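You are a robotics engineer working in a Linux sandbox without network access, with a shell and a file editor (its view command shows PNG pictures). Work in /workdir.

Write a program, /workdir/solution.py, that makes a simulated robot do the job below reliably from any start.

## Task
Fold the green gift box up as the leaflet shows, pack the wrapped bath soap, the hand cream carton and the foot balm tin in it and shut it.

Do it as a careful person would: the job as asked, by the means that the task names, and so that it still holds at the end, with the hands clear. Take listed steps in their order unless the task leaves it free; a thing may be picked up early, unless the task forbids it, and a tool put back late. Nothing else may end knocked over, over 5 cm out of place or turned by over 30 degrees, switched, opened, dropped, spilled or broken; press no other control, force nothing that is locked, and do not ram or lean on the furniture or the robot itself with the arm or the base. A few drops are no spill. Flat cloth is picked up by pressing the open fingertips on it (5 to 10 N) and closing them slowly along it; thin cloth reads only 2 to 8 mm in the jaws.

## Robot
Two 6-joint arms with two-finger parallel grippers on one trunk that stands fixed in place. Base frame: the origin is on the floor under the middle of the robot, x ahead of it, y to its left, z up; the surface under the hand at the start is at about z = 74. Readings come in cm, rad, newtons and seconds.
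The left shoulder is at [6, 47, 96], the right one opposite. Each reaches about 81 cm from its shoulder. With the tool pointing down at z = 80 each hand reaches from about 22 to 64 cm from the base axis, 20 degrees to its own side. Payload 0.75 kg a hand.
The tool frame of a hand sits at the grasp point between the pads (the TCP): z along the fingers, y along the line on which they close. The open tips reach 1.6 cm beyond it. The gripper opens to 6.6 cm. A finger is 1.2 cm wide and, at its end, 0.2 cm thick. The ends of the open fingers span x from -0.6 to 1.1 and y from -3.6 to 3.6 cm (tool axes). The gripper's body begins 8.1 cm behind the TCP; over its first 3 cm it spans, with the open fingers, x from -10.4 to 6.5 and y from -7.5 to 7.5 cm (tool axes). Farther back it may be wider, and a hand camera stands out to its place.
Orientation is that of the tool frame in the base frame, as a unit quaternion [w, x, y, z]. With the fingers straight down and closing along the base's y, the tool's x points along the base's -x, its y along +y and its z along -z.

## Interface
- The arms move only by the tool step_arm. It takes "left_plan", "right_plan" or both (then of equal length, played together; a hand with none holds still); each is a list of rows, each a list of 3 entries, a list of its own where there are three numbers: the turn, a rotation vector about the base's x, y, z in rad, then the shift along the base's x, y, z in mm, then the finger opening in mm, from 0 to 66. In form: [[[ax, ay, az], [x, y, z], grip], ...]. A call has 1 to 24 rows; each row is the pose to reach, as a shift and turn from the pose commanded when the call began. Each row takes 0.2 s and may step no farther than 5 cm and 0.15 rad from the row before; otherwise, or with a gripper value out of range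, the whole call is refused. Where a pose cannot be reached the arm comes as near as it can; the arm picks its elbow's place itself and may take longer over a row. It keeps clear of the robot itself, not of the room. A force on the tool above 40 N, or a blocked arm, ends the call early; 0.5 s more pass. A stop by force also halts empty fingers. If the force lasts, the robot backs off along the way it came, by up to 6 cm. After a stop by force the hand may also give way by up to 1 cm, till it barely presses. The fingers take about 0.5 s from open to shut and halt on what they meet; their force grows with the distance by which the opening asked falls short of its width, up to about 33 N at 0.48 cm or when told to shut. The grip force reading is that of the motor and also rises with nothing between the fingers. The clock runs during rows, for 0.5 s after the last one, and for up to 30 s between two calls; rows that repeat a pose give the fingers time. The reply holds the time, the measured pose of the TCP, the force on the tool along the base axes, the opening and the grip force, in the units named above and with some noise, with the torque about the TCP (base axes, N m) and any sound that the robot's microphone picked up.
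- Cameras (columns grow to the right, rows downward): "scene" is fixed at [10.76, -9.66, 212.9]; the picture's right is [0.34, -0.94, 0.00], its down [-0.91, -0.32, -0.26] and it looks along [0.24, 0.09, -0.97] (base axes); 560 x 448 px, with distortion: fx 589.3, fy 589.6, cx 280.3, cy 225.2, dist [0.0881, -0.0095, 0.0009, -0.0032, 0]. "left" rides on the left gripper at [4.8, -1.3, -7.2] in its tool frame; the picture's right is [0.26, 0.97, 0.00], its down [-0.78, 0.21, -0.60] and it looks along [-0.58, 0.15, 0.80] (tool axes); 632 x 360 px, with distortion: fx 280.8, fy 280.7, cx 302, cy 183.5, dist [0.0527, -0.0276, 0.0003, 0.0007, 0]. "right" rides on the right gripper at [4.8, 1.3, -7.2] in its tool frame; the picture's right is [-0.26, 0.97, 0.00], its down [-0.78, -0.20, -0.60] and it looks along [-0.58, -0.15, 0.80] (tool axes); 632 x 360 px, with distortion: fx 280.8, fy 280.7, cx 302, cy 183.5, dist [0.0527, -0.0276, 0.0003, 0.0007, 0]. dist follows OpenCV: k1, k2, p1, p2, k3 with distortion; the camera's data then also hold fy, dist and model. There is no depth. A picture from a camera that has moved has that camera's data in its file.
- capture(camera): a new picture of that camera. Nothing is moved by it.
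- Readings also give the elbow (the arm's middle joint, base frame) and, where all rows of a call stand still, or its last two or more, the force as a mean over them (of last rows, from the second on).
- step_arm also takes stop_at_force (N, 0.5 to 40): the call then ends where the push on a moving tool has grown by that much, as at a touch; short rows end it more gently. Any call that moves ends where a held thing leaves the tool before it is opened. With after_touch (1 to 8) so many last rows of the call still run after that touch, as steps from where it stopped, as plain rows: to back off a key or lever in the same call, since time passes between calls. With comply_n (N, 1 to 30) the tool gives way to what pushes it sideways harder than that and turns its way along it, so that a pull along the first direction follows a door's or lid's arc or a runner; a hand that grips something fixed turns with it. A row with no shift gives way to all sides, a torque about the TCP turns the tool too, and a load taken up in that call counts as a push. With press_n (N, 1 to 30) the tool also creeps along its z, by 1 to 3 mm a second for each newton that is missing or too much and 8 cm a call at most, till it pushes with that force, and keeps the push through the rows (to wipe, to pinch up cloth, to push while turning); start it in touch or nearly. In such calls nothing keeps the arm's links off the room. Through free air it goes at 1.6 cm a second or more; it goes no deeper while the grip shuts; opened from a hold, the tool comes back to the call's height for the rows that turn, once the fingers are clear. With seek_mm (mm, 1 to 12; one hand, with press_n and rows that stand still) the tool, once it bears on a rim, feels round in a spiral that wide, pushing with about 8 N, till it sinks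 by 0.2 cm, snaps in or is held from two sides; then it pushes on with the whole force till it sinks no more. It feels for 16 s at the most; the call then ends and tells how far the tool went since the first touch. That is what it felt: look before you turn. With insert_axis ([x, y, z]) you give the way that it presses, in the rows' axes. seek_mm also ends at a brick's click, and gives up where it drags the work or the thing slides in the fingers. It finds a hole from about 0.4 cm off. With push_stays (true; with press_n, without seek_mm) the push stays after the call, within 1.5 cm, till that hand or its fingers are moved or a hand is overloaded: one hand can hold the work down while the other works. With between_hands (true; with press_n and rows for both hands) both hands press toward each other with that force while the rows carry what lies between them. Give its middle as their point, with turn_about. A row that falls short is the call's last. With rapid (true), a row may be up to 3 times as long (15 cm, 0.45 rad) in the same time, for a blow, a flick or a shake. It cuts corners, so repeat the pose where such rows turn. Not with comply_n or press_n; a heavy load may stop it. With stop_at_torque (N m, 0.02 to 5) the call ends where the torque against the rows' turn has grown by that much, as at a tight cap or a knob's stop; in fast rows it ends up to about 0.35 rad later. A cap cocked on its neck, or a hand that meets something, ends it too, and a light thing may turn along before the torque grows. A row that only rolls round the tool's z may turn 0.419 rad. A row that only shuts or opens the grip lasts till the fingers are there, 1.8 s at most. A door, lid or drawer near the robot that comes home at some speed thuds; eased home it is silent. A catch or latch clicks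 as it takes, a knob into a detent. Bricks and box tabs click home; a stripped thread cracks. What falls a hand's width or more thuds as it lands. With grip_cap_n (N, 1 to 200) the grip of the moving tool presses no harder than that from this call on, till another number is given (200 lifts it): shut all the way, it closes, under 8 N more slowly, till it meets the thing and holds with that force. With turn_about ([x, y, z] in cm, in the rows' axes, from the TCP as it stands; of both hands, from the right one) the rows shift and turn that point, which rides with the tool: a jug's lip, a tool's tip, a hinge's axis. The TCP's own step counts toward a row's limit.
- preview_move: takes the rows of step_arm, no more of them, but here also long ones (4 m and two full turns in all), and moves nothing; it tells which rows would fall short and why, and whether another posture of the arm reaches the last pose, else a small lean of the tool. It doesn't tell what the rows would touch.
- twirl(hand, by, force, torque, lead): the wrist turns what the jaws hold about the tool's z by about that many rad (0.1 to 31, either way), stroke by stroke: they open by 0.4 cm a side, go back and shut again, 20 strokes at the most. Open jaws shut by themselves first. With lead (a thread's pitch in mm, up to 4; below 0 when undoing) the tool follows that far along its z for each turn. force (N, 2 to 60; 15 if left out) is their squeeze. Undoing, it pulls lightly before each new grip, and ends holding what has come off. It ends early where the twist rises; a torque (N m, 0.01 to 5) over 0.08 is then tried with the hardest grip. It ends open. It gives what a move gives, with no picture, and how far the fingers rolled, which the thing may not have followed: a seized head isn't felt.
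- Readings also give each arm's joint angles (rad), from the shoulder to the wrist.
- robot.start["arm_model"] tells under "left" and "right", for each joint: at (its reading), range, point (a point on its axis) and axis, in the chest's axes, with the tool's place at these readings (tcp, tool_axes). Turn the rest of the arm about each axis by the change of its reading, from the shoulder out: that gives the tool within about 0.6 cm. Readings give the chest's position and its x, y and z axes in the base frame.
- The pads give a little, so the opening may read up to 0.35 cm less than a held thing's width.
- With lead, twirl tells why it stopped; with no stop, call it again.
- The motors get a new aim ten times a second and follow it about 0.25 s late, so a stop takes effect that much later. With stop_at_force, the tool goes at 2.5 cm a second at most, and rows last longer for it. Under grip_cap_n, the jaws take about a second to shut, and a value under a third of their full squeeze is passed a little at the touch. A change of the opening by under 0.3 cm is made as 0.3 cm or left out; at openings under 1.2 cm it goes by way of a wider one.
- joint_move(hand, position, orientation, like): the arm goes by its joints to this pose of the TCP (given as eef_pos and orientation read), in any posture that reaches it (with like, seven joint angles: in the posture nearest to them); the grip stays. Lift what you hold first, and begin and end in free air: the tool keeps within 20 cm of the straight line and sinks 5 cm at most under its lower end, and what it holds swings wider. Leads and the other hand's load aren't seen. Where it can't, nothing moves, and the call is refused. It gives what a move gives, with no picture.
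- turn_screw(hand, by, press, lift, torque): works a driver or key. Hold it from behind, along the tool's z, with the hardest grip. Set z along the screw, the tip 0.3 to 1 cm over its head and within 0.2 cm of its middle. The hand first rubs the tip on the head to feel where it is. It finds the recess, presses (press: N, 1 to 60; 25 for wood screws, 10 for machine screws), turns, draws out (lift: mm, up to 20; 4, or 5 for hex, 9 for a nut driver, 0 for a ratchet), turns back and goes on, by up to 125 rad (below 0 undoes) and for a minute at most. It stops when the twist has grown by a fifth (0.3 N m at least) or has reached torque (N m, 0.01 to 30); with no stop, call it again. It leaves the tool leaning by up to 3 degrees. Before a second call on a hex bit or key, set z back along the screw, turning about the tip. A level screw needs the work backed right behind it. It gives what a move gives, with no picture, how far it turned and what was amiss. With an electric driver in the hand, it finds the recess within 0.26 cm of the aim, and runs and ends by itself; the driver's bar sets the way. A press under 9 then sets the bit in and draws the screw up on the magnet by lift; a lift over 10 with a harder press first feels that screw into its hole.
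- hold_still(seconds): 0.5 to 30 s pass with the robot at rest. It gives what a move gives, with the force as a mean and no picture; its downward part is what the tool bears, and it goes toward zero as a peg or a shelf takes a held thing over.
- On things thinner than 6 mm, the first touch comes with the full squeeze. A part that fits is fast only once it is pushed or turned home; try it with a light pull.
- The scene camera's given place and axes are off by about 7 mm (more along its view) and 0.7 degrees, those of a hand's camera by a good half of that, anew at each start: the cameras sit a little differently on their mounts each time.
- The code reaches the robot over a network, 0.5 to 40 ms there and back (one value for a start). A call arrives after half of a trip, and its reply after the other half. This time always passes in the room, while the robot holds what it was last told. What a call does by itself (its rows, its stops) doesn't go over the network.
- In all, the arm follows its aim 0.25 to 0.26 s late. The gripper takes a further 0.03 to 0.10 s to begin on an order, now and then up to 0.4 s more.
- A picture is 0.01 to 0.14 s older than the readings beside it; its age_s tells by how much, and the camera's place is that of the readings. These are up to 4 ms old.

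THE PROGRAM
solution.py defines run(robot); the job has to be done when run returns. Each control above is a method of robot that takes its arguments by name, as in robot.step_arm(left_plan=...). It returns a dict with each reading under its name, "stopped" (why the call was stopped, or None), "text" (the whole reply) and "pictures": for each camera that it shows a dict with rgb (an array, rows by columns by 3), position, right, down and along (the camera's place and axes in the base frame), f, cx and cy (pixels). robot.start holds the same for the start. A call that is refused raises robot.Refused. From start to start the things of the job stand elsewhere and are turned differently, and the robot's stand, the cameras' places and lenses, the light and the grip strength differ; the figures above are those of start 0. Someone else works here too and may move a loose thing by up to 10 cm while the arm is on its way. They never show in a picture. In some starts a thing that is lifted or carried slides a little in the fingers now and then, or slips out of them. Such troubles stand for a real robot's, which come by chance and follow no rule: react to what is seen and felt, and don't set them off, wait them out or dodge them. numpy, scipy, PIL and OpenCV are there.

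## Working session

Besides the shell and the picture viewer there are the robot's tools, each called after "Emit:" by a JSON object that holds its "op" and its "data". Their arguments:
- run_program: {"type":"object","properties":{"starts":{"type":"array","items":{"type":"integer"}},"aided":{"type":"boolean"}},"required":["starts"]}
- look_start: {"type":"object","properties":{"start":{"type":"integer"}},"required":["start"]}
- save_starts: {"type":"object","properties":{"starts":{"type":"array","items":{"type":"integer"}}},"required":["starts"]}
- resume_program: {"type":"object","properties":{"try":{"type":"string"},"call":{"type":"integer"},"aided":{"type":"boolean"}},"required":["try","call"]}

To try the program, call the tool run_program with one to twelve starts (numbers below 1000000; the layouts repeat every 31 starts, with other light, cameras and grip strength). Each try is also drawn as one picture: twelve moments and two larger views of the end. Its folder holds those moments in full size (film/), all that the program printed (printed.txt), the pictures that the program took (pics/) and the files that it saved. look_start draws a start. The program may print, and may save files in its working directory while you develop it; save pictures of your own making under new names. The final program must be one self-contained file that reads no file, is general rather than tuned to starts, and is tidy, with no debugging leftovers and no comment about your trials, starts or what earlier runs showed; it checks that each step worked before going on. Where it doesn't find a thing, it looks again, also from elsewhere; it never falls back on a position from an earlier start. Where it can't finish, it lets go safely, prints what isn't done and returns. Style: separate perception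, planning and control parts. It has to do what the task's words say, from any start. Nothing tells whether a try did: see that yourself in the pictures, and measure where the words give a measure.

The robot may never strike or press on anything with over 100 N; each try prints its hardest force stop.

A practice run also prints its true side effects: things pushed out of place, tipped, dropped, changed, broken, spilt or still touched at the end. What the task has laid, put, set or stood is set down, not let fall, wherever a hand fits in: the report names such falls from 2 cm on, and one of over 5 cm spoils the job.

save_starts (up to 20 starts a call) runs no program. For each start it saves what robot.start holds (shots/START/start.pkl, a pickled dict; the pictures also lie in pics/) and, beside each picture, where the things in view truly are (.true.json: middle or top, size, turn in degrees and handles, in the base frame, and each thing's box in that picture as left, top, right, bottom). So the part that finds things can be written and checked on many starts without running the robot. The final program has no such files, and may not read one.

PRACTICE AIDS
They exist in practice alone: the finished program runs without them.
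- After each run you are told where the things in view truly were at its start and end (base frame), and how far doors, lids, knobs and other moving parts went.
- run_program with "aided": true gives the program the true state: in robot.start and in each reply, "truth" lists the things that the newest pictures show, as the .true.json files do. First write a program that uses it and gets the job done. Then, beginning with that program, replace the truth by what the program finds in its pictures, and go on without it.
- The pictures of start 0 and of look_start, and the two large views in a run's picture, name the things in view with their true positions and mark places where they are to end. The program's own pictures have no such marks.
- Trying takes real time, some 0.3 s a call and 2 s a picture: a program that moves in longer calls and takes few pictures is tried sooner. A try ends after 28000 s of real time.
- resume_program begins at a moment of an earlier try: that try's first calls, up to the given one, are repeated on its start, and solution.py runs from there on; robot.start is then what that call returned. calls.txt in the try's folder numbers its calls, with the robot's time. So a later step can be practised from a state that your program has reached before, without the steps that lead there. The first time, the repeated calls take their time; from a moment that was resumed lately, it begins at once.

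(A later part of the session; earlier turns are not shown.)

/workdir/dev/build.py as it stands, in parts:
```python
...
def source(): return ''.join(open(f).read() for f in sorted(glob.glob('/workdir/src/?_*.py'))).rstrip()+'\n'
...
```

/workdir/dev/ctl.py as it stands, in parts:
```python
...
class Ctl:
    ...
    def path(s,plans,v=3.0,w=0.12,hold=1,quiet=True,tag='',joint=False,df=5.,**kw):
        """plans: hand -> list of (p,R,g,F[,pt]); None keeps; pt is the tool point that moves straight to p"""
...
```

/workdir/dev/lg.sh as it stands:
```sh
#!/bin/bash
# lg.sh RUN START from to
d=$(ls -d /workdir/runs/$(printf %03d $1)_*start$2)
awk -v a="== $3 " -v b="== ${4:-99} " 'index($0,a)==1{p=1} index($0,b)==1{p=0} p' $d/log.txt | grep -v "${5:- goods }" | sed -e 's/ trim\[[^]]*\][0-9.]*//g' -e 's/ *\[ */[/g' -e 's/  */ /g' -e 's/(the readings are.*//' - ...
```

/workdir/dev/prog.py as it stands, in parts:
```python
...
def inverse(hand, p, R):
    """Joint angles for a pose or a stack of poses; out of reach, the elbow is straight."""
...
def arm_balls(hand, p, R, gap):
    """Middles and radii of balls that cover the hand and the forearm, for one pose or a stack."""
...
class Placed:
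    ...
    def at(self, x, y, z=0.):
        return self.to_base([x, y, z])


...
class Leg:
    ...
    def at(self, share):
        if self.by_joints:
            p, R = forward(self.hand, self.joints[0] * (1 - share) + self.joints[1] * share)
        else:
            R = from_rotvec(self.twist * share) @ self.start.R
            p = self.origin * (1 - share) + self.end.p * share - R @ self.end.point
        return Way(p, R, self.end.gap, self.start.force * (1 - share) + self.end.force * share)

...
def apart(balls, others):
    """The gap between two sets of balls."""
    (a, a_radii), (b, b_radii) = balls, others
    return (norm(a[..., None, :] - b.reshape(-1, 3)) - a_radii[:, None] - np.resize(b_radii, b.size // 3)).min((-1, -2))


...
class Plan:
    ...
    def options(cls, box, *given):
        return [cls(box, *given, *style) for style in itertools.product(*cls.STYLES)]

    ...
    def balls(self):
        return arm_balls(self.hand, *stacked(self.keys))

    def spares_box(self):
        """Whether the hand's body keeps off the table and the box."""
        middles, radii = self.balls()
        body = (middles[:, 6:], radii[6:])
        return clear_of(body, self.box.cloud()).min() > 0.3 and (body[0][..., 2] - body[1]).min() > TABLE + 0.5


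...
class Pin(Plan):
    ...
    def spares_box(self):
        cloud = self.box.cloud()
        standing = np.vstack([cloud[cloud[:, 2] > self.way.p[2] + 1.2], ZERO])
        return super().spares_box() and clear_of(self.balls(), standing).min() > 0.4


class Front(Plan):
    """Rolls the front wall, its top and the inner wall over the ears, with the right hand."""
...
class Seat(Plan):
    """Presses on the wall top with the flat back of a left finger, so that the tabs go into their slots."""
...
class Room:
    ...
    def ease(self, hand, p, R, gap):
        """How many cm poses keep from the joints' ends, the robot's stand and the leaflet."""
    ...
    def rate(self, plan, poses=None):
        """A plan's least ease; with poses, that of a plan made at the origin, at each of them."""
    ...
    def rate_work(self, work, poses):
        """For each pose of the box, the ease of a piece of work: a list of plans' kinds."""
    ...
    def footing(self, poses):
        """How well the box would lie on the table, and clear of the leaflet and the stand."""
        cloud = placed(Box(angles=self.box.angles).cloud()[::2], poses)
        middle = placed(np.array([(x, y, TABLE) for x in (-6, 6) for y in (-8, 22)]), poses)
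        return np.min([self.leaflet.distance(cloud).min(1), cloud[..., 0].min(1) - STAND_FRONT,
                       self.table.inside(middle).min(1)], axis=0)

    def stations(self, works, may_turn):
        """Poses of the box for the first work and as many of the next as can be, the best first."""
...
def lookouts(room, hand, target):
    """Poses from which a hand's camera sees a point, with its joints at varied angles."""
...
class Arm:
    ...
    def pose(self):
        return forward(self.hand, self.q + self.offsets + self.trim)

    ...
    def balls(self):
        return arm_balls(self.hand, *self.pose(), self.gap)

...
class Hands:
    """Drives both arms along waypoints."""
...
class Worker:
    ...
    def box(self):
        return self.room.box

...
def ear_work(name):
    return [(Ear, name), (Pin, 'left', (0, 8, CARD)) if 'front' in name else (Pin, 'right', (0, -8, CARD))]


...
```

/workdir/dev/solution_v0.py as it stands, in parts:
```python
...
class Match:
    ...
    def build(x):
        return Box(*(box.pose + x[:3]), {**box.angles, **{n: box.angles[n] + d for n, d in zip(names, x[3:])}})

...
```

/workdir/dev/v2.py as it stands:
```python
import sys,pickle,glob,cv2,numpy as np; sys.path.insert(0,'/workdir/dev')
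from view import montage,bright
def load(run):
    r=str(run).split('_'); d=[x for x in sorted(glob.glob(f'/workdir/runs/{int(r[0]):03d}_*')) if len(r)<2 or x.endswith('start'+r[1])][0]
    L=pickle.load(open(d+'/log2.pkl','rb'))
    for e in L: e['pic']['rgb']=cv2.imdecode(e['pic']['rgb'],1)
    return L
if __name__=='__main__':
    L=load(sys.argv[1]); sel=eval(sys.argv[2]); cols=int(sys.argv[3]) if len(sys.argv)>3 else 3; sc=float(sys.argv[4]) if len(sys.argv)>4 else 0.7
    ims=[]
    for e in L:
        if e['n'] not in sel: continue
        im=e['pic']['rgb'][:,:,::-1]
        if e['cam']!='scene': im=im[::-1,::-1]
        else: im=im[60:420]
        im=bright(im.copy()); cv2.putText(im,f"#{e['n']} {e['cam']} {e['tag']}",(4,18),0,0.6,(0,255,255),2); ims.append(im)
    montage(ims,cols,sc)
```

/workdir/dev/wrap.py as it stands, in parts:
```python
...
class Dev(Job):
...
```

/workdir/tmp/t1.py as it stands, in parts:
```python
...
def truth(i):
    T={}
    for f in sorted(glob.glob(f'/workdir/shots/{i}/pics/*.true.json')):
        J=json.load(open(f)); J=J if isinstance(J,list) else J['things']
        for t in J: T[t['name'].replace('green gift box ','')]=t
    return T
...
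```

```bash
cd /workdir && cat src/c_see.py
```

```text
# ---------------------------------------------------------------- perception

NO_RIMS = np.zeros((0, 4, 3))
CARD_COLOUR = np.array([0.283, 0.42, 0.297])
LEFT_MOUNT = (np.array([4.83, -1.28, -7.2]),
              np.array([[0.2563, -0.7757, -0.5768], [0.9666, 0.2057, 0.1528], [0.0002, -0.5967, 0.8025]]))
MOUNTS = {'left': LEFT_MOUNT,
          'right': (LEFT_MOUNT[0] * [1, -1, 1], LEFT_MOUNT[1] * np.outer([1, -1, 1], [-1, 1, 1]))}


def doubt(cm, deg):
    """Standard deviations of a pose's shift and rotation vector."""
    return np.r_[[cm] * 3, [np.radians(deg)] * 3]


def camera_pose(picture):
    return np.array(picture['position']), np.c_[picture['right'], picture['down'], picture['along']]


def colour_gains(pictures):
    """Channel gains that give the card its known colour, or None if no card shows."""
    rgb = np.vstack([p['rgb'][::3, ::3].reshape(-1, 3) for p in pictures]).astype(float)
    card = rgb[(rgb[:, 1] - rgb[:, 0] > 0.085 * (rgb.sum(1) + 15)) & (rgb[:, 1] > 60)]
    if len(card) < 100:
        return None
    return CARD_COLOUR / np.median(card / card.sum(1, keepdims=True), axis=0)


class View:
    """An undistorted picture, the colours of its pixels and the camera that took it.

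    `error` is a small move of the camera about `pivot` that a fit may find, and `doubt`
    says how large it is expected to be.  A hand camera's pivot is the tool's point.
    """

    def __init__(self, picture, gains, position, axes, pivot=None, shrink=1):
        K = np.array([[picture['f'], 0, picture['cx']], [0, picture['fy'], picture['cy']], [0, 0, 1.]])
        rgb = cv2.undistort(np.asarray(picture['rgb']), K, np.array(picture['dist'], float))
        rgb = cv2.resize(rgb.astype(np.float32), None, fx=1 / shrink, fy=1 / shrink, interpolation=cv2.INTER_AREA)
        self.focus, self.centre = np.diag(K)[:2] / shrink, (K[:2, 2] + 0.5) / shrink - 0.5
        self.position, self.axes = position, axes
        self.pivot = position if pivot is None else pivot
        self.error, self.doubt = np.zeros(6), np.zeros(6)
        red, green, blue = np.moveaxis(cv2.GaussianBlur(rgb, (0, 0), 0.5) * np.float32(gains), -1, 0)
        self.light = red + green + blue + 15
        self.green = (green - red) / self.light
        self.yellow = (red + green - 2 * blue) / 2 / self.light
        self.vivid = 0.476 * self.green + 0.879 * self.yellow
        self.free = np.ones(self.light.shape, np.float32)

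    def camera(self, error=None):
        error = self.error if error is None else error
        R = from_rotvec(error[3:])
        return self.pivot + error[:3] + R @ (self.position - self.pivot), R @ self.axes

    def project(self, points, error=None):
        position, axes = self.camera(error)
        local = (points - position) @ axes
        return local[..., :2] / np.maximum(local[..., 2:], 0.3) * self.focus + self.centre

    def on_level(self, pixels, z=TABLE):
        """Where the rays of these pixels meet a level plane."""
        position, axes = self.camera()
        flat = (np.asarray(pixels, float) - self.centre) / self.focus
        rays = np.concatenate([flat, np.ones_like(flat[..., :1])], -1) @ axes.T
        return position + rays * (z - position[2]) / np.minimum(rays[..., 2:], -0.05)

    def hide_fingers(self, R, gap):
        """Leave out what the fingers cover, since they mirror the colours around them."""
        finger = np.array([(-0.3, -0.1, 1.7), (0.95, -0.1, 1.7), (0.95, 0.35, 1.7), (-0.3, 0.35, 1.7),
                           (-1.6, 0, -1.9), (1.6, 0, -1.4), (1.6, 1.6, -1.4), (-1.6, 2, -1.9),
                           (-3.2, 0, -5), (-3.2, 5, -5), (2.6, 4.5, -4.5), (2.2, 0, -4.5)])
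        for side in (-1, 1):
            points = self.pivot + ((finger + Y * gap / 20) * (1, side, 1)) @ R.T
            cv2.fillConvexPoly(self.free, cv2.convexHull(self.project(points).astype(np.int32)), 0)

    def hide(self, thing):
        self.free *= self.draw(thing.solids(), NO_RIMS, None, (0, 0, *self.light.shape[::-1])) < 0

    def card_evidence(self):
        """Per pixel: +1 for green card to -1 for table or cut edge, and how much that counts."""
        return (np.clip((self.green - 0.005) / 0.09, -1, 1),
                np.clip((self.vivid - 0.06) / 0.025, 0, 1) * np.clip(self.light / 30 - 2, 0, 1) * self.free)

    def wood(self):
        return (self.green < -0.055) & (self.vivid > 0.07) & (self.light > 130)

    def draw(self, solids, rims, error, window):
        """The picture these pieces would give within a window: +1 on them, -1 beside them."""
        fine, (x0, y0, x1, y1) = 3, window
        position, axes = self.camera(error)
        canvas = np.zeros(((y1 - y0) * fine, (x1 - x0) * fine), np.uint8)

        def pixels(local):
            spots = local[..., :2] / local[..., 2:] * self.focus + self.centre - (x0, y0)
            return np.round(((spots + 0.5) * fine - 0.5) * 8).astype(np.int32)

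        for solid in solids:
            a = (solid - position) @ axes
            if a[..., 2].min() < 1:
                b = np.roll(a, 1, axis=1)
                cut = (a[..., 2] < 1) != (b[..., 2] < 1)
                share = (1 - a[cut][:, 2:]) / (b[cut] - a[cut])[:, 2:]
                a = np.vstack([a[a[..., 2] >= 1], a[cut] + share * (b[cut] - a[cut])])
            if a.size:
                cv2.fillConvexPoly(canvas, cv2.convexHull(pixels(a.reshape(-1, 3))), 255, shift=3)
        local = (rims - position) @ axes
        cv2.fillPoly(canvas, list(pixels(local[local[..., 2].min(1) > 1])), 0, shift=3)
        return cv2.resize(canvas, (x1 - x0, y1 - y0), interpolation=cv2.INTER_AREA).astype(np.float32) / 127.5 - 1


class Match:
    """Compares drawings of one thing with the evidence in one view."""

    def __init__(self, view, evidence, thing, border):
        self.view = view
        points = np.vstack([solid.reshape(-1, 3) for solid in thing.solids()])
        spots, size = view.project(points), np.array(view.light.shape[::-1])
        x0, y0 = np.clip(spots.min(0) - border, 0, size - 8).astype(int)
        x1, y1 = np.clip(spots.max(0) + border, (x0 + 8, y0 + 8), size).astype(int)
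        self.window = (x0, y0, x1, y1)
        self.seen, self.weight = (layer[y0:y1, x0:x1].astype(np.float32) for layer in evidence)
        self.range = np.percentile(norm(points - view.position), 20)

    def sight(self, thing):
        return thing.rims_in_sight(self.view.camera()[0]) if isinstance(thing, Box) else None

    def residual(self, thing, sight, error=None, blur=0.7):
        rims = NO_RIMS if sight is None else thing.rims()[sight]
        drawn = cv2.GaussianBlur(self.view.draw(thing.solids(), rims, error, self.window), (0, 0), 0.7)
        misfit = (drawn - self.seen) * self.weight
        if blur >= 2:
            misfit = cv2.resize(misfit, None, fx=1 / blur, fy=1 / blur, interpolation=cv2.INTER_AREA)
        return cv2.GaussianBlur(misfit, (0, 0), 1.2 if blur >= 2 else blur).ravel()

    def cost(self, thing):
        """The misfit, as an area at the thing's distance."""
        return float(np.square(self.residual(thing, self.sight(thing)) * self.range / self.view.focus[0]).sum())


def wrong_share(matches, thing):
    """The share of the thing's area on which drawings and pictures disagree; 1 if it is hardly seen."""
    areas = [(m.weight * (m.seen > 0)).sum() for m in matches]
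    shares = [(np.abs(m.residual(thing, m.sight(thing))) > 1.2).sum() / area
              for m, area in zip(matches, areas) if area > 40]
    return np.mean(shares) if shares else 1.


def align(matches, build, spread, lever, blurs):
    """Fit the numbers x of a thing `build(x)`, and the views' errors, to the pictures.

    x starts from zero with standard deviations `spread`; a unit of x moves the thing's
    edges by about `lever` cm.  Returns x and the information matrix of the whole fit.
    """
    count = len(spread)
    sigma = np.concatenate([spread] + [np.maximum(m.view.doubt, 1e-7) for m in matches])
    x = np.concatenate([np.zeros(count)] + [m.view.error for m in matches])
    for blur in blurs:
        information, pull = np.diag(sigma ** -2.), -x / sigma ** 2 * (sigma > 1e-6)
        thing = build(x[:count])
        for i, match in enumerate(matches):
            own = np.arange(6) + count + 6 * i
            columns = [k for k in [*range(count), *own] if sigma[k] > 1e-6]
            sight, step = match.sight(thing), 0.6 * max(blur, 1) * match.range / match.view.focus[0]
            levers = np.r_[lever, np.tile([1, 1, 1] + [match.range] * 3, len(matches))]

            def residual(k=0, by=0.):
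                z = x + by * (np.arange(len(x)) == k)
                return match.residual(build(z[:count]) if by and k < count else thing, sight, z[own], blur)

            J = np.array([(residual(k, step / levers[k]) - residual(k, -step / levers[k])) * levers[k] / 2 / step
                          for k in columns], float)
            information[np.ix_(columns, columns)] += 0.15 * J @ J.T
            pull[columns] -= 0.15 * J @ residual()
        x = x + np.linalg.solve(information, pull)
        for i, match in enumerate(matches):
            match.view.error = x[count + 6 * i:count + 6 * i + 6]
    return x[:count], information


def fit_pose(matches, thing, cm, deg, blurs):
    x, _ = align(matches, lambda x: thing.moved(thing.pose + x), [cm, cm, deg], [1, 1, 0.2], blurs)
    return thing.moved(thing.pose + x)


def search_box(views, box, yaws):
    """The place and turn, anywhere on the table, at which the box best covers the green."""
    xs, ys = np.arange(-20., 100), np.arange(-80., 100)
    grid = np.stack(np.meshgrid(xs, ys, [TABLE]), -1)[:, :, 0]
    plans = [cv2.remap(np.multiply(*view.card_evidence()).astype(np.float32),
                       view.project(grid).astype(np.float32), None, cv2.INTER_LINEAR) for view in views]
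    best = []
    for yaw in yaws:
        cover = 0
        for view, plan in zip(views, plans):
            stamp = np.zeros((101, 101), np.float32)
            for solid in box.moved((*box.pose[:2], yaw)).solids():
                shadow = view.on_level(view.project(solid.reshape(-1, 3)))[:, :2] - box.pose[:2] + 50
                cv2.fillConvexPoly(stamp, cv2.convexHull(np.round(shadow * 8).astype(np.int32)), 1, shift=3)
            cover = cover + cv2.filter2D(plan, -1, stamp, borderType=cv2.BORDER_CONSTANT)
        _, score, _, (column, row) = cv2.minMaxLoc(cover)
        best.append((score, xs[column], ys[row], yaw))
    return box.moved(max(best)[1:])


def track_box(views, box, hinges, drift):
    """Refit the box after it may have drifted; `hinges` gives the range each named one may be in.

    The first view is the scene camera's.  Also returns the share of the green that does not fit.
    """
    for view in views:
        view.error = np.zeros(6)
    matches = [Match(view, view.card_evidence(), box, 40) for view in views]
    box = fit_pose(matches[:1], box, drift, 3 * drift, (6, 3, 3, 2) if drift > 1 else (3, 2))
    names = list(hinges)

    def cost(box):
        return sum(match.cost(box) for match in matches)

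    if any(PANELS[name].parent in names for name in names) and len(names) < 4:
        coarse = [np.arange(*hinges[name], 3. + 6 * len(names)) for name in names]
        box = min([box] + [box.folded(dict(zip(names, angles))) for angles in itertools.product(*coarse)], key=cost)
    for name in names * min(len(names), 2):
        box = min([box.folded({name: angle}) for angle in np.arange(*hinges[name], 3.)], key=cost)

    def build(x):
        return Box(*(box.pose + x[:3]), {**box.angles, **{n: box.angles[n] + d for n, d in zip(names, x[3:])}})

    x, _ = align(matches, build, [0.5, 0.5, 1.5] + [6] * len(names), [1, 1, 0.2] + [0.1] * len(names),
                 (4, 3, 2, 2, 1, 1, 0.7))
    return build(x), wrong_share(matches, build(x))


def find_mount(hand, pictures, gap):
    """How a hand camera really sits, from the edges of the fingers in its pictures."""
    inner, inner_root = np.array([-0.14, -0.05, 1.61]), np.array([-1.38, 0.29, -1.9])
    outer, outer_root = np.array([0.81, 0.23, 1.61]), np.array([1.44, 1.45, -1.4])
    edges = [(inner, inner_root, np.linspace(0.06, 0.95, 10)), (outer, outer_root, np.linspace(0.06, 0.8, 10)),
             (inner, np.array([0.81, -0.04, 1.61]), np.linspace(0.25, 0.75, 4))]
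    middle = (inner + inner_root + outer + outer_root) / 4
    spots, ahead, within = np.moveaxis(np.array([
        (np.array([a + (b - a) * t, a + (b - a) * (t + 0.01), middle]) + Y * gap / 20) * (1, side, 1)
        for side in (1, -1) for a, b, shares in edges for t in shares]), 1, 0)
    views = [View(picture, np.ones(3), *MOUNTS[hand]) for picture in pictures]
    lights, view, sigma = [gaussian_filter(v.light / 3, 0.6) for v in views], views[0], doubt(0.35, 0.23)
    for reach in (28, 20, 10, 5, 3, 3):
        pixels = view.project(spots)
        normals = (view.project(ahead) - pixels)[:, ::-1] * (1, -1)
        normals *= (np.sign(((pixels - view.project(within)) * normals).sum(1)) / norm(normals))[:, None]
        steps = np.arange(-reach, reach + 0.01, 0.5)
        lines = pixels[:, None] + steps[:, None] * normals[:, None]
        found = []
        for light in lights:
            level = map_coordinates(light, [lines[..., 1], lines[..., 0]], order=1, mode='nearest')
            rise = level[:, 2:] - level[:, :-2]
            peak = (rise / (level[:, 1:-1] + 20)).argmax(1)[:, None]
            weight = np.maximum(rise, 0) ** 2 * (np.abs(np.arange(rise.shape[1]) - peak) < 4) + 1e-9
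            found.append((weight @ steps[1:-1] / weight.sum(1), np.take_along_axis(rise, peak, 1)[:, 0] > 4))

        def misfit(error):
            shift = ((view.project(spots, error) - pixels) * normals).sum(1)
            return np.concatenate([(shift - edge) * clear * 2 for edge, clear in found] + [error / sigma])

        view.error = least_squares(misfit, view.error, loss='soft_l1', f_scale=2, x_scale=sigma).x
    return view.camera()


def sight_tool(view, R, blank):
    """The tool's pose in the flat blank's axes as one picture gives it, with a weight matrix."""
    view.doubt = doubt(1.5, 5)
    match = Match(view, view.card_evidence(), blank, 80)
    _, information = align([match], lambda x: blank, [], [], (14, 14, 10, 10, 6, 6, 3, 3, 2, 1, 1, 0.7))
    if wrong_share([match], blank) > 0.03:
        return None
    spread = np.linalg.inv(information) + np.diag(doubt(0.12, 0.25) ** 2)
    return (blank.to_local(view.pivot + view.error[:3]), blank.R.T @ from_rotvec(view.error[3:]) @ R,
            np.linalg.cholesky(np.linalg.inv(spread)).T)


def solve_offsets(sightings, blank):
    """The joints' zero errors and the blank's pose that agree best with all sightings."""
    sigma = np.r_[1.5, 1.5, 1., np.tile(np.radians([4, 2.3, 2.3, 6, 3, 6]), 2)]

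    def split(x):
        return Placed(*(blank.pose + x[:3])), {'left': x[3:9], 'right': x[9:]}

    def misfit(x):
        place, offsets = split(x)
        errors = [x / sigma]
        for hand, q, (p_seen, R_seen, weight) in sightings:
            p, R = forward(hand, q + offsets[hand])
            errors.append(weight @ np.r_[p - place.to_base(p_seen), to_rotvec(R @ (place.R @ R_seen).T)])
        return np.concatenate(errors)

    place, offsets = split(least_squares(misfit, np.zeros(15), loss='soft_l1', f_scale=1.5, x_scale=sigma).x)
    return blank.moved(place.pose), offsets


def blobs(mask, closing):
    """The outlines of a mask's patches, the largest first."""
    mask = cv2.morphologyEx(mask.astype(np.uint8), cv2.MORPH_CLOSE, np.ones((closing, closing), np.uint8))
    return sorted(cv2.findContours(mask, cv2.RETR_EXTERNAL, cv2.CHAIN_APPROX_NONE)[0], key=cv2.contourArea)[::-1]


def filled(view, outline):
    return cv2.fillConvexPoly(np.zeros(view.light.shape, np.float32), cv2.convexHull(outline), 1)


class Tabletop:
    """The part of the table that the scene camera sees, as a convex outline."""

    def __init__(self, view):
        top = cv2.morphologyEx((view.wood() | (view.green > 0.08)).astype(np.uint8), cv2.MORPH_OPEN, np.ones((5, 5)))
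        wood = view.wood() & (top > 0)
        corners = [view.on_level(np.argwhere(wood & (filled(view, outline) > 0))[:, ::-1])
                   for outline in blobs(top, 3) if cv2.contourArea(outline) > 2500]
        corners = np.vstack([c for c in corners if len(c) and np.median(c[:, 0]) > 20])[:, :2]
        self.outline = cv2.convexHull(corners.astype(np.float32))[:, 0].astype(float)

    def inside(self, points):
        """How far within the edge points are."""
        along = np.roll(self.outline, -1, 0) - self.outline
        inward = along[:, ::-1] * (-1, 1) / norm(along)[:, None]
        return (points[..., :2] @ inward.T - (self.outline * inward).sum(1)).min(-1)


def pale(view):
    """Pixels that are as light as paper, judged by the table's wood."""
    paper = 1.2 * np.median(view.light[view.wood()]) if view.wood().any() else 400
    return (view.light > paper) & (np.abs(view.green + 0.015) < 0.04) & (view.yellow < 0.115)


def find_leaflet(views):
    """The pose in which the sheet best covers paper and its margin does not, or None."""
    def patch(across, heights):
        return np.array([(z * Leaflet.SLOPE - (z == 0) * 1.2, y, z) for y in across for z in heights])

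    sheet = patch(np.linspace(-20, 20, 13), (1, 2.5, 8, 14, 20, 25))
    margin = np.vstack([patch(np.linspace(-20, 20, 21), (0,)), patch((-22.2, 22.2), np.linspace(1, 25, 12))])
    points, shares = np.vstack([sheet, margin]), np.r_[[1 / len(sheet)] * len(sheet), [-1 / len(margin)] * len(margin)]
    papers = [cv2.morphologyEx(pale(v).astype(np.float32), cv2.MORPH_CLOSE, np.ones((9, 9))) for v in views]
    best, reach = np.array([68., 8., 0.]), np.array([32., 52., 60.])
    for step, blur in ((2.5, 4), (1., 2), (0.4, 1)):
        axes = [np.arange(-r, r + 0.01, s) + b for b, r, s in zip(best, reach, (step, step, 3 * step))]
        poses = np.stack(np.meshgrid(*axes), -1).reshape(-1, 3).astype(np.float32)
        spots = points @ np.swapaxes(turn(UP, poses[:, 2]), 1, 2) + np.c_[poses[:, :2], [TABLE] * len(poses)][:, None]
        score = 0
        for view, paper in zip(views, papers):
            evidence = cv2.GaussianBlur((paper - view.wood()) * view.free, (0, 0), blur)
            score += cv2.remap(evidence, view.project(spots).astype(np.float32), None, cv2.INTER_LINEAR) @ shares
        best, reach = poses[score.argmax()], 2 * np.array([step, step, 3 * step])
    return Leaflet(*best) if score.max() > 0.6 else None


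def good_mask(view, name):
    if name == 'tin':
        return (view.yellow < -0.035) & (view.green > 0.015) & (view.light > 120)
    if name == 'carton':
        return (view.green < -0.055) & (view.vivid < 0.045) & (view.light > 170)
    return pale(view) & (view.yellow > 0.03)


def find_good(view, name, allowed):
    """A good's pose from its colour and outline, or None; `allowed(point)` limits where."""
    mask = good_mask(view, name) & (view.free > 0)
    closing = max(3, int(0.9 * view.focus[0] / (view.position[2] - TABLE)))
    found = []
    for outline in blobs(cv2.morphologyEx(mask.astype(np.uint8), cv2.MORPH_OPEN, np.ones((2, 2))), closing)[:8]:
        top = view.on_level(outline[:, 0], TABLE + GOOD_HEIGHT)[:, :2].astype(np.float32)
        middle, (a, b), yaw = cv2.minAreaRect(top)
        good = Good(name, *middle, yaw if a > b else yaw + 90)
        if not 0.35 < a * b / good.length / good.width < 3 or not allowed(good.origin):
            continue
        patch = filled(view, outline)
        evidence = (2 * patch - 1, np.maximum(patch, (view.vivid > 0.07) | (name == 'tin')) * view.free)
        match = Match(view, evidence, good, 25)
        good = fit_pose([match], good, 3, 1e-7 if name == 'tin' else 30, (3, 3, 2, 2, 1, 1))
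        found.append((wrong_share([match], good), good))
    share, good = min(found, key=lambda f: f[0], default=(1, None))
    return good if share < 0.2 else None


class Eyes:
    """What is known of the cameras; turns their pictures into views."""

    def __init__(self, pictures):
        self.scene = camera_pose(pictures['scene'])
        self.mounts, self.gains = dict(MOUNTS), dict.fromkeys(pictures, np.ones(3))
        for camera, picture in pictures.items():
            self.balance(camera, [picture])

    def balance(self, camera, pictures):
        gains = colour_gains(pictures)
        if gains is not None:
            self.gains[camera] = gains

    def scene_view(self, picture):
        return View(picture, self.gains['scene'], *self.scene)

    def hand_view(self, hand, picture, q, gap):
        (p, R), (position, axes) = forward(hand, q), self.mounts[hand]
        view = View(picture, self.gains[hand], p + R @ position, R @ axes, pivot=p, shrink=2)
        view.hide_fingers(R, gap)
        view.doubt = doubt(0.25, 0.5)
        return view

    def calibrate(self, shots, scene, blank, leaflet):
        """From pictures of the flat blank, find the cameras' places; returns the blank and the joints' errors.

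        Each shot is a hand, its joint readings and its picture, taken with open fingers.
        """
        for hand in HANDS:
            pictures = [picture for taker, _, picture in shots if taker == hand]
            self.balance(hand, pictures)
            self.mounts[hand] = find_mount(hand, pictures, 66)
        offsets = dict.fromkeys(HANDS, np.zeros(6))
        for _ in range(3):
            sightings = []
            for hand, q, picture in shots:
                view = self.hand_view(hand, picture, q + offsets[hand], 66)
                view.hide(leaflet)
                sighting = sight_tool(view, forward(hand, q + offsets[hand])[1], blank)
                sightings += [(hand, q, sighting)] if sighting else []
            blank, offsets = solve_offsets(sightings, blank)
        if min(sum(taker == hand for taker, *_ in sightings) for hand in HANDS) < 3:
            raise Setback('the hand cameras do not show the flat box clearly')
        scene.doubt = doubt(0.8, 0.7)
        align([Match(scene, scene.card_evidence(), blank, 40)], lambda x: blank, [], [], (6, 6, 3, 3, 2, 1, 1, 0.7))
        self.scene = scene.camera()
        return blank, offsets
```

```bash
cd /workdir && python3 -c "
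import sys; sys.path.insert(0,'dev'); import build
open('dev/solution_v0.py','w').write(build.source())"; cat dev/build.py; dev/lg.sh 99 317 0 | head -40; echo ------; dev/lg.sh 99 335 7 | head -50
```

```text
import glob,types,sys
def source(): return ''.join(open(f).read() for f in sorted(glob.glob('/workdir/src/?_*.py'))).rstrip()+'\n'
def load():
    open('/workdir/dev/prog.py','w').write(source())
if __name__=='__main__': load()
== 0 #0 find the box[0s] 
 #1 calibrate[27.9 20.1 25.5] e[0.4 0.3 -0.2] w0.000
 !13["left hand out of reach, approached as far as the arm can: row 11 (row 11: the arm would meet the robot's body;"]
Trying again: a move was stopped: out of reach.
 #17 calibrate[27.9 20.1 25.5] e[0.4 0.3 -0.2] w0.000
 !28["left hand out of reach, approached as far as the arm can: row 11 (row 11: the arm would meet the robot's body;"]
Trying again: a move was stopped: out of reach.
 #32 calibrate[27.9 20.1 25.5] e[0.4 0.3 -0.2] w0.000
 !43["left hand out of reach, approached as far as the arm can: row 11 (row 11: the arm would meet the robot's body;"]
Trying again: a move was stopped: out of reach.
 #47 calibrate[27.9 20.1 25.5] e[0.4 0.3 -0.2] w0.000
 !58["left hand out of reach, approached as far as the arm can: row 11 (row 11: the arm would meet the robot's body;"]
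Trying again: a move was stopped: out of reach.
 #62 calibrate[27.9 20.1 25.5] e[0.4 0.3 -0.2] w0.000
 !73["left hand out of reach, approached as far as the arm can: row 11 (row 11: the arm would meet the robot's body;"]
Trying again: a move was stopped: out of reach.
 #77 calibrate[27.9 20.1 25.5] e[0.4 0.3 -0.2] w0.000
 !88["left hand out of reach, approached as far as the arm can: row 11 (row 11: the arm would meet the robot's body;"]
FAILED Setback('a move was stopped: out of reach')
travel err[0.2 0.3 0.4][-0. -0. 0.1]
#88[57s] 
------
== 7 #294 fold the left front ear in[287s] lbe=89 lfe=-8 ls=79 rbe=89 rfe=89 rs=82
 move Carry ('right side', 'left', 1, 0, -20)[36.9 4.1 -8.3] ->[38. 4. 0.]
 #301 approach l[36.8 4.1 -8.3] e[0. -0.3 -0.1] w0.001
 #310 move_box l[37.6 4. -0. ] e[0.1 -0.2 -0. ] w0.001
 plan Ear ('left front ear', -1) 2.3 
 plan Pin ('left', (0, np.float64(11.5), 0.28), 30, 0, 270) 9.6 4.4
 #314 approach l[37.6 4. 0. ] e[0.1 -0.2 0. ] w0.000
 #323 approach r[37.5 4. -0. ] e[0. -0.2 -0. ] lfe=-7/-8 w0.000
 #332 fold_ear r[37.4 4.1 -0.6] e[0.1 -0.1 -0.1] lfe=91/90 ls=84/80 w0.003
== 8 #332 roll the front wall over the ears[317s] lbe=89 lfe=90 ls=80 rbe=89 rfe=89 rs=81
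Trying again: no hand can get at the box there.
 #339 persist[37.5 4.4 -0.8] e[0.1 -0.3 -0.1] w0.001
Trying again: no hand can get at the box there.
 #340 persist[37.5 4.5 -0.8] e[0.1 -0.2 -0.1] w0.001
Trying again: no hand can get at the box there.
 #341 persist[37.5 4.5 -0.8] e[0.1 -0.2 -0.1] w0.001
Trying again: no hand can get at the box there.
 #342 persist[37.5 4.5 -0.8] e[0.1 -0.2 -0.1] w0.001
Trying again: no hand can get at the box there.
 #343 persist[37.5 4.5 -0.8] e[0.1 -0.2 -0.1] w0.001
FAILED Cramped('no hand can get at the box there')
travel err[0.4 0.6 0.9][-0.1 0.1 -0.2]
#343[324s] lbe=89 lfe=90 ls=80 rbe=88 rfe=89 rs=81
```

```bash
cd /workdir && ls runs/099_start317 runs/099_start317/film; sed -n 1,16p runs/099_start317/calls.txt | cut -c1-400; cat > dev/st.py <<'E'
"""load the checkpointed state of a run: st(run,start,step) -> job-like"""
import sys,pickle,glob; sys.path.insert(0,'/workdir/dev')
from wrap import *
def st(run,start,step):
    d=glob.glob(f'/workdir/runs/{run:03d}_*start{start}')[0]
    marks=pickle.load(open(d+'/marks.pkl','rb'))
    job=Dev.__new__(Dev); job.hands=Hands.__new__(Hands)
    if step>20:
        e=[e for e in pickle.load(open(d+'/log2.pkl','rb')) if e['n']==step][0]
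        s=pickle.loads(e['state']); s[1].box=e.get('box',s[1].box); job.eyes,job.room,job.hands.arms=s; job.truth=e['truth']
        job.__dict__.update(pickle.loads(marks[max(k for k,v in marks.items() if v[0]<=step)][1])[4])
    else:
        job.eyes,job.room,job.hands.arms,job.truth,extra=pickle.loads(marks[step][1]); job.__dict__.update(extra)
    return job
E
cat > tmp/t.py <<'E'
import sys; sys.path.insert(0,'/workdir/dev')
from st import *
j=st(99,317,1); r=j.room
print(r.leaflet.pose)
for w in lookouts(r,'left',j.box.at(0,8)):
    m,rad=arm_balls('left',w.p,w.R,66)
    print(w.p,np.degrees(inverse('left',w.p,w.R)),r.ease('left',w.p,w.R,66), (m[:,0]-rad).min(), m[(m[:,0]-rad).argmin()])
E
python3 tmp/t.py
```

```text
runs/099_start317:
calls.txt
film
film.png
log.txt
log2.pkl
marks.pkl
pics
printed.txt
solution.py

runs/099_start317/film:
00_0s.png
01_8s.png
02_27s.png
03_35s.png
04_54s.png
05_61s.png
06_80s.png
07_88s.png
08_109s.png
09_128s.png
10_144s.png
11_156s.png
1 1.0 s capture
2 3.5 s step_arm
3 5.8 s step_arm
4 5.8 s capture
5 8.4 s step_arm
6 8.4 s capture
7 12.6 s step_arm
8 12.6 s capture
9 17.2 s step_arm
10 17.2 s capture
11 22.2 s step_arm
12 22.2 s capture
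13 25.0 s step_arm
14 25.9 s step_arm
15 27.3 s step_arm
16 29.4 s step_arm
[52.  27.4  4.5]
[24.4 29.3 96.1] [ 44.2  -9.4 120.5  -0.4  78.9  -2.4] 6.631873281673583 4.881280935584843 [  8.1  45.  125.9]
[26.1 33.6 90.6] [ 16.2  -5.4 131.7  23.   68.7   8.2] 6.966231329555528 7.371141117584929 [ 10.6  45.7 125.2]
[20.6 25.7 95.3] [ 72.7  -8.7 124.7 -23.   76.6 -16.2] 4.934000485757215 3.7550561436722214 [  7.   43.9 125.7]
[12.  23.  95.9] [ 92.7 -13.4 127.2 -21.5  75.3 134.9] 5.971876124695859 1.1960939450104298 [  4.6  20.6 114.9]
[23.6 49.5 97.5] [ -33.1  -23.2  134.3   22.2   86.8 -108.2] 8.568863916320469 -0.9036497963296037 [  2.3  44.6 125.2]
[10.6 39.  96.5] [161.2 -74.8 156.7 -28.8 109.  137.5] 6.029997343369575 0.2139213784657712 [  3.6  46.4 114.3]
```

View /workdir/start0/pics/000_scene.png

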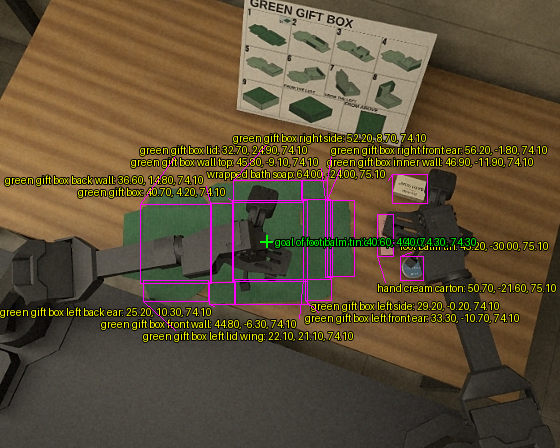

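```bash
cd /workdir && cat > tmp/t.py <<'E'
import sys; sys.path.insert(0,'/workdir/dev')
from st import *
j=st(99,335,8); r=j.room
print(r.leaflet.pose, r.box.pose, r.box.angles)
for w in FRONT_WORK: print(w, r.rate_work([w],r.box.pose[None]))
print([r.rate(p) for p in Front.options(r.box)],[r.rate(p) for p in Seat.options(r.box)])
plan=Front(r.box)
for spot in [(0, y, CARD) for y in (2, 3.5, 5, 11.5)]:
    print(spot,[(p.style[2:],round(float(r.rate(p)),1),round(float(apart(p.balls(),plan.balls()).min()),1)) for p in Pin.options(r.box,'left',spot) if r.rate(p)>0 and p.spares_box()])
print(j.hands['left'].goal, apart(plan.balls(), j.hands['left'].balls()).min())
print(r.goods, r.table.outline)
works = ([ear_work(name) for name in EARS] + [FRONT_WORK] + [[(Bend, name)] for name in ('right lid wing', 'left lid wing', 'lid flap')]+ [RAISING_WORK, SHUTTING_WORK])
print(r.stations(works[4:],True)[:10])
E
python3 tmp/t.py; dev/lg.sh 99 335 8 99 xxxx | head
```

```text
[58.5 29.5 37.5] [37.4  4.1 -0.6] {'floor': 0.0, 'front wall': 0.0, 'wall top': 0.0, 'inner wall': 0.0, 'back wall': 0.0, 'lid': 0.0, 'lid flap': 0.0, 'left side': np.float64(83.7339909640639), 'left lid wing': 0.0, 'left front ear': np.float64(90.67481167458615), 'left back ear': np.float64(88.55259003917097), 'right side': np.float64(82.88774886800898), 'right lid wing': 0.0, 'right front ear': np.float64(90.7380059283951), 'right back ear': np.float64(88.90631473940637)}
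(<class 'prog.Front'>,) [-3.8]
(<class 'prog.Seat'>,) [1.7]
(<class 'prog.Pin'>, 'left', (0, 3, 0.28)) [2.5]
[array(-3.8)] [array(1.2), array(1.7), array(-0.9)]
(0, 2, 0.28) [((30, 0, 270), 9.6, 1.1), ((30, 0, 0), 9.6, 0.7), ((30, 0, 180), 9.5, 1.5), ((30, -25, 0), 11.7, -0.2), ((30, -25, 180), 11.6, 0.7), ((30, 25, 270), 2.2, 1.2), ((30, 25, 180), 2.0, 2.2), ((20, 0, 90), 7.5, -0.4), ((20, 0, 270), 12.2, -0.5), ((20, 0, 0), 11.8, -1.5), ((20, 0, 180), 11.8, 0.6), ((20, -25, 270), 11.5, -0.5), ((20, -25, 0), 11.8, -1.9), ((20, -25, 180), 11.8, -0.8), ((20, 25, 90), 6.4, -0.6), ((20, 25, 270), 8.2, -0.2), ((20, 25, 0), 8.4, -1.2), ((20, 25, 180), 7.2, 0.6)]
(0, 3.5, 0.28) [((30, 0, 270), 9.5, 1.9), ((30, 0, 0), 9.5, 1.9), ((30, -25, 0), 12.3, 1.2), ((30, 25, 0), 2.2, 2.0), ((20, 0, 90), 7.5, 1.1), ((20, 0, 270), 11.7, 0.8), ((20, 0, 0), 11.8, -0.6), ((20, 0, 180), 11.5, 1.3), ((20, -25, 0), 12.5, -0.4), ((20, -25, 180), 12.5, 0.6), ((20, 25, 270), 7.6, 0.3), ((20, 25, 0), 7.8, -0.2), ((20, 25, 180), 7.4, 1.4)]
(0, 5, 0.28) [((30, 0, 270), 9.5, 2.9), ((30, 0, 0), 9.5, 3.2), ((20, 0, 90), 7.3, 2.4), ((20, 0, 270), 11.3, 1.5), ((20, 0, 0), 11.4, 0.6), ((20, 0, 180), 11.1, 2.2), ((20, -25, 0), 12.9, 1.0), ((20, 25, 270), 7.0, 1.2), ((20, 25, 0), 7.3, 0.9)]
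(0, 11.5, 0.28) [((30, 0, 270), 9.7, 8.4), ((30, 0, 0), 9.7, 7.7), ((30, 0, 180), 9.7, 9.6), ((30, -25, 90), 5.6, 9.0), ((30, -25, 270), 14.1, 8.2), ((30, -25, 0), 13.7, 8.0), ((30, -25, 180), 10.8, 8.9), ((30, 25, 270), 2.7, 8.6), ((30, 25, 0), 2.6, 7.6), ((30, 25, 180), 2.6, 10.2), ((20, 0, 90), 1.5, 7.0), ((20, 0, 270), 10.1, 6.5), ((20, 0, 0), 10.1, 5.4), ((20, 0, 180), 9.9, 7.8), ((20, -25, 270), 13.7, 6.9), ((20, -25, 0), 13.7, 6.5), ((20, -25, 180), 12.9, 7.6), ((20, 25, 90), 5.0, 6.6), ((20, 25, 270), 5.2, 6.6), ((20, 25, 0), 5.4, 4.9), ((20, 25, 180), 5.0, 8.3)]
Way(p=array([38. , 16.4, 75.7]), R=array([[-1. , -0. ,  0. ],
       [-0. ,  0.9, -0.5],
       [ 0. , -0.5, -0.9]]), gap=0, force=array([  0.,   0., -22.]), point=array([0., 0., 0.])) 8.428057963570376
{'carton': <prog.Good object at 0x7fd8acfd4ad0>, 'tin': <prog.Good object at 0x7fd8acfe4550>, 'soap': <prog.Good object at 0x7fd8acfe4690>} [[ 79.2  19.7]
 [ 79.1  20. ]
 [ 43.4  89.4]
 [ 42.7  90.3]
 [ 36.6  96.6]
 [ 30.9 102.4]
 [ 24.7 108.7]
 [ 24.1 108.5]
 [ 23.2 108.2]
 [ 21.7 107.7]
 [ 21.4 107.6]
 [ 13.7 100.6]
 [  5.9  92.5]
 [ 18.3   7.6]
 [ 20.    4.6]
 [ 20.8   3.7]
 [ 21.8   2.5]
 [ 23.1   1.2]
 [ 25.6  -1.5]
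 [ 28.   -3.9]
 [ 32.9  -8.9]
 [ 50.8 -27.3]
 [ 52.6 -29. ]
 [ 52.7 -29.1]
 [ 53.2 -28.9]
 [ 53.8 -28.7]
 [ 55.5 -28.1]
 [ 62.1 -25.7]
 [ 64.2 -25. ]
 [ 65.2 -24.6]
 [ 70.6 -22.5]
 [ 74.5 -21. ]
 [ 76.7 -20. ]
 [ 76.9 -18. ]
 [ 77.4 -10.5]
 [ 78.4   4.4]
 [ 78.4   4.7]
 [ 78.4   4.9]
 [ 78.4   5.7]
 [ 79.2  19.3]]
[]
== 8 #332 roll the front wall over the ears[317s] lbe=89 lfe=90 ls=80 rbe=89 rfe=89 rs=81
Trying again: no hand can get at the box there.
 #339 persist[37.5 4.4 -0.8] e[0.1 -0.3 -0.1] w0.001
Trying again: no hand can get at the box there.
 #340 persist[37.5 4.5 -0.8] e[0.1 -0.2 -0.1] w0.001
Trying again: no hand can get at the box there.
 #341 persist[37.5 4.5 -0.8] e[0.1 -0.2 -0.1] w0.001
Trying again: no hand can get at the box there.
 #342 persist[37.5 4.5 -0.8] e[0.1 -0.2 -0.1] w0.001
Trying again: no hand can get at the box there.
```

```bash
cd /workdir && ls runs/099_start335/pics | tail -3; python3 -c "
import pickle,numpy as np
np.set_printoptions(precision=1,suppress=True,linewidth=200)
L=pickle.load(open('tmp/layouts.pkl','rb')); print(L[25])"; python3 dev/v2.py 099_335 "[343]" 1 1.3
```

```text
369_scene.png
370_scene.json
370_scene.png
(array([34.4, 21.1, 48. ]), array([[ 93.8,  33.3],
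       [ 93.8,  36.4],
       [ 91. ,  40.6],
       [ 85.5,  46.3],
       [ 27. , 105.5],
       [ 25.6, 106.7],
       [ 23.8, 107.7],
       [ 21.3, 106.7],
       [ 21. , 106.6],
       [ 14.4, 100.5],
       [  5.5,  92. ],
       [  5.7,  90.5],
       [ 17.8,   8.6],
       [ 18.4,   7.6],
       [ 18.7,   7.1],
       [ 19.3,   6. ],
       [ 19.6,   5.5],
       [ 22.2,   1.2],
       [ 24. ,  -0.8],
       [ 60.8, -37.9],
       [ 62. , -38.9],
       [ 62.4, -39.2],
       [ 62.5, -39.3],
       [ 62.7, -39.3],
       [ 64.6, -38.6],
       [ 65.8, -38.1],
       [ 69.7, -36.6],
       [ 73. , -35.3],
       [ 74.2, -34.8],
       [ 74.5, -34.7],
       [ 74.6, -34.7],
       [ 79.6, -32.5],
       [ 80.1, -32.1],
       [ 80.9, -31.4],
       [ 83.4, -28.9],
       [ 87.7, -24.6],
       [ 90.3, -21.9],
       [ 90.6, -21.5],
       [ 90.7, -21.2],
       [ 91.3, -12.2],
       [ 92.7,  11.7],
       [ 92.8,  13. ],
       [ 92.9,  14.9],
       [ 93.1,  19.8],
       [ 93.6,  29.1],
       [ 93.7,  30.9]]), array([58.5, 30.3, 39. ]), {'soap': array([ 43.8,  -4.2, -27. ]), 'carton': array([ 55.9, -20.6,  92. ]), 'tin': array([  53.4,    2.3, -116. ])})
```

View /workdir/tmp/v.png

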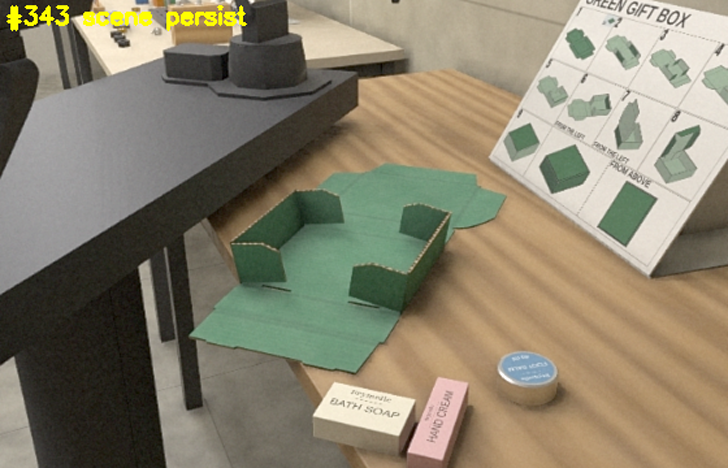

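```bash
cd /workdir && cat > tmp/t.py <<'E'
import sys; sys.path.insert(0,'/workdir/dev')
from st import *
j=st(99,335,8); r=j.room
print({k:g.pose for k,g in r.goods.items()},{k:(v['centre'],v['tilt']) for k,v in j.truth.items() if k in NAMES.values()})
yaws=np.arange(-60.,61,10)
poses=np.array([(*s,y) for s in GRID for y in yaws])
f=r.footing(poses); P=poses[f>0.5]; print(len(P))
a=r.rate_work([(Front,)],P); b=r.rate_work([(Seat,)],P)
for y in yaws:
    m=P[:,2]==y
    if m.any():
        i=np.argmax(np.minimum(a,b)[m]); k=np.argmax(a[m]); print(y,m.sum(),P[m][i],a[m][i].round(1),b[m][i].round(1),'|',P[m][k],a[m][k].round(1),b[m][k].round(1))
E
python3 tmp/t.py; grep -n "move\|== " runs/099_start335/log.txt | cut -c1-160
```

```text
{'carton': array([ 55.4, -20.3,  91.1]), 'tin': array([ 61.4, -11.9,  19.8]), 'soap': array([ 49.8, -21.7,   0.5])} {'wrapped bath soap': ([49.7, -21.7, 75.1], 0), 'hand cream carton': ([55.9, -20.6, 75.1], 0), 'foot balm tin': ([61.6, -11.6, 75.1], 0)}
714
-60.0 10 [ 54.5 -16.  -60. ] -9.0 -5.2 | [ 54.5 -16.  -60. ] -9.0 -5.2
-50.0 5 [ 54.5 -14.  -50. ] -8.5 -5.3 | [ 54.5 -14.  -50. ] -8.5 -5.3
-20.0 2 [ 33.5   6.  -20. ] -7.6 -0.5 | [ 33.5   6.  -20. ] -7.6 -0.5
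-10.0 26 [ 36.5   6.  -10. ] -3.8 1.5 | [ 36.5   6.  -10. ] -3.8 1.5
0.0 66 [44. -4.  0.] -2.8 2.5 | [44. -4.  0.] -2.8 2.5
10.0 94 [44. -6. 10.] -1.4 2.5 | [44. -6. 10.] -1.4 2.5
20.0 112 [45.5 -8.  20. ] -3.8 0.1 | [ 47. -10.  20.] -3.8 -4.3
30.0 126 [57.5  0.  30. ] -5.5 -1.9 | [57.5  0.  30. ] -5.5 -1.9
40.0 130 [57.5  8.  40. ] -5.3 1.3 | [57.5  8.  40. ] -5.3 1.3
50.0 93 [57.5 10.  50. ] -5.1 -0.2 | [57.5 10.  50. ] -5.1 -0.2
60.0 50 [57.5  8.  60. ] -5.0 2.0 | [57.5  8.  60. ] -5.0 2.0
1:== 0 #0 find the box [0s] 
2:== 1 #0 measure the box and the goods [1s] 
7:== 2 #31 raise the first side [51s] 
18:== 3 #100 raise the second side [128s] lbe=-8 lfe=-8 ls=79
27:== 4 #149 fold the right back ear in [188s] lbe=-8 lfe=-8 ls=79 rbe=-9 rfe=-9 rs=82
28:  move Carry ('left side', 'left', 1, 0, 0) [35.9 22.2 42.9] -> [42.5 10.  20. ]
36:  #207 move_box l [42.4 10.2 21. ] e[ 0.1 -0.2 -0.4]  trim[ 0.1  0.1 -0.2]0.7 w0.001
43:== 5 #228 fold the left back ear in [234s] lbe=-8 lfe=-8 ls=79 rbe=89 rfe=-9 rs=82
48:== 6 #242 fold the right front ear in [249s] lbe=89 lfe=-8 ls=80 rbe=89 rfe=-9 rs=82
49:  move Carry ('right side', 'left', 1, 4, -20) [42.3 10.2 21.1] -> [ 36.5   4.  -10. ]
54:  #271 move_box l [36.8  4.2 -8.9] e[ 0.1 -0.3  0.1]  trim[-0.   0.2 -0.1]0.6 w0.006
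61:== 7 #294 fold the left front ear in [287s] lbe=89 lfe=-8 ls=79 rbe=89 rfe=89 rs=82
62:  move Carry ('right side', 'left', 1, 0, -20) [36.9  4.1 -8.3] -> [38.  4.  0.]
65:  #310 move_box l [37.6  4.  -0. ] e[ 0.1 -0.2 -0. ]  trim[-0.1  0.1  0.1]0.9 w0.001
72:== 8 #332 roll the front wall over the ears [317s] lbe=89 lfe=90 ls=80 rbe=89 rfe=89 rs=81
```

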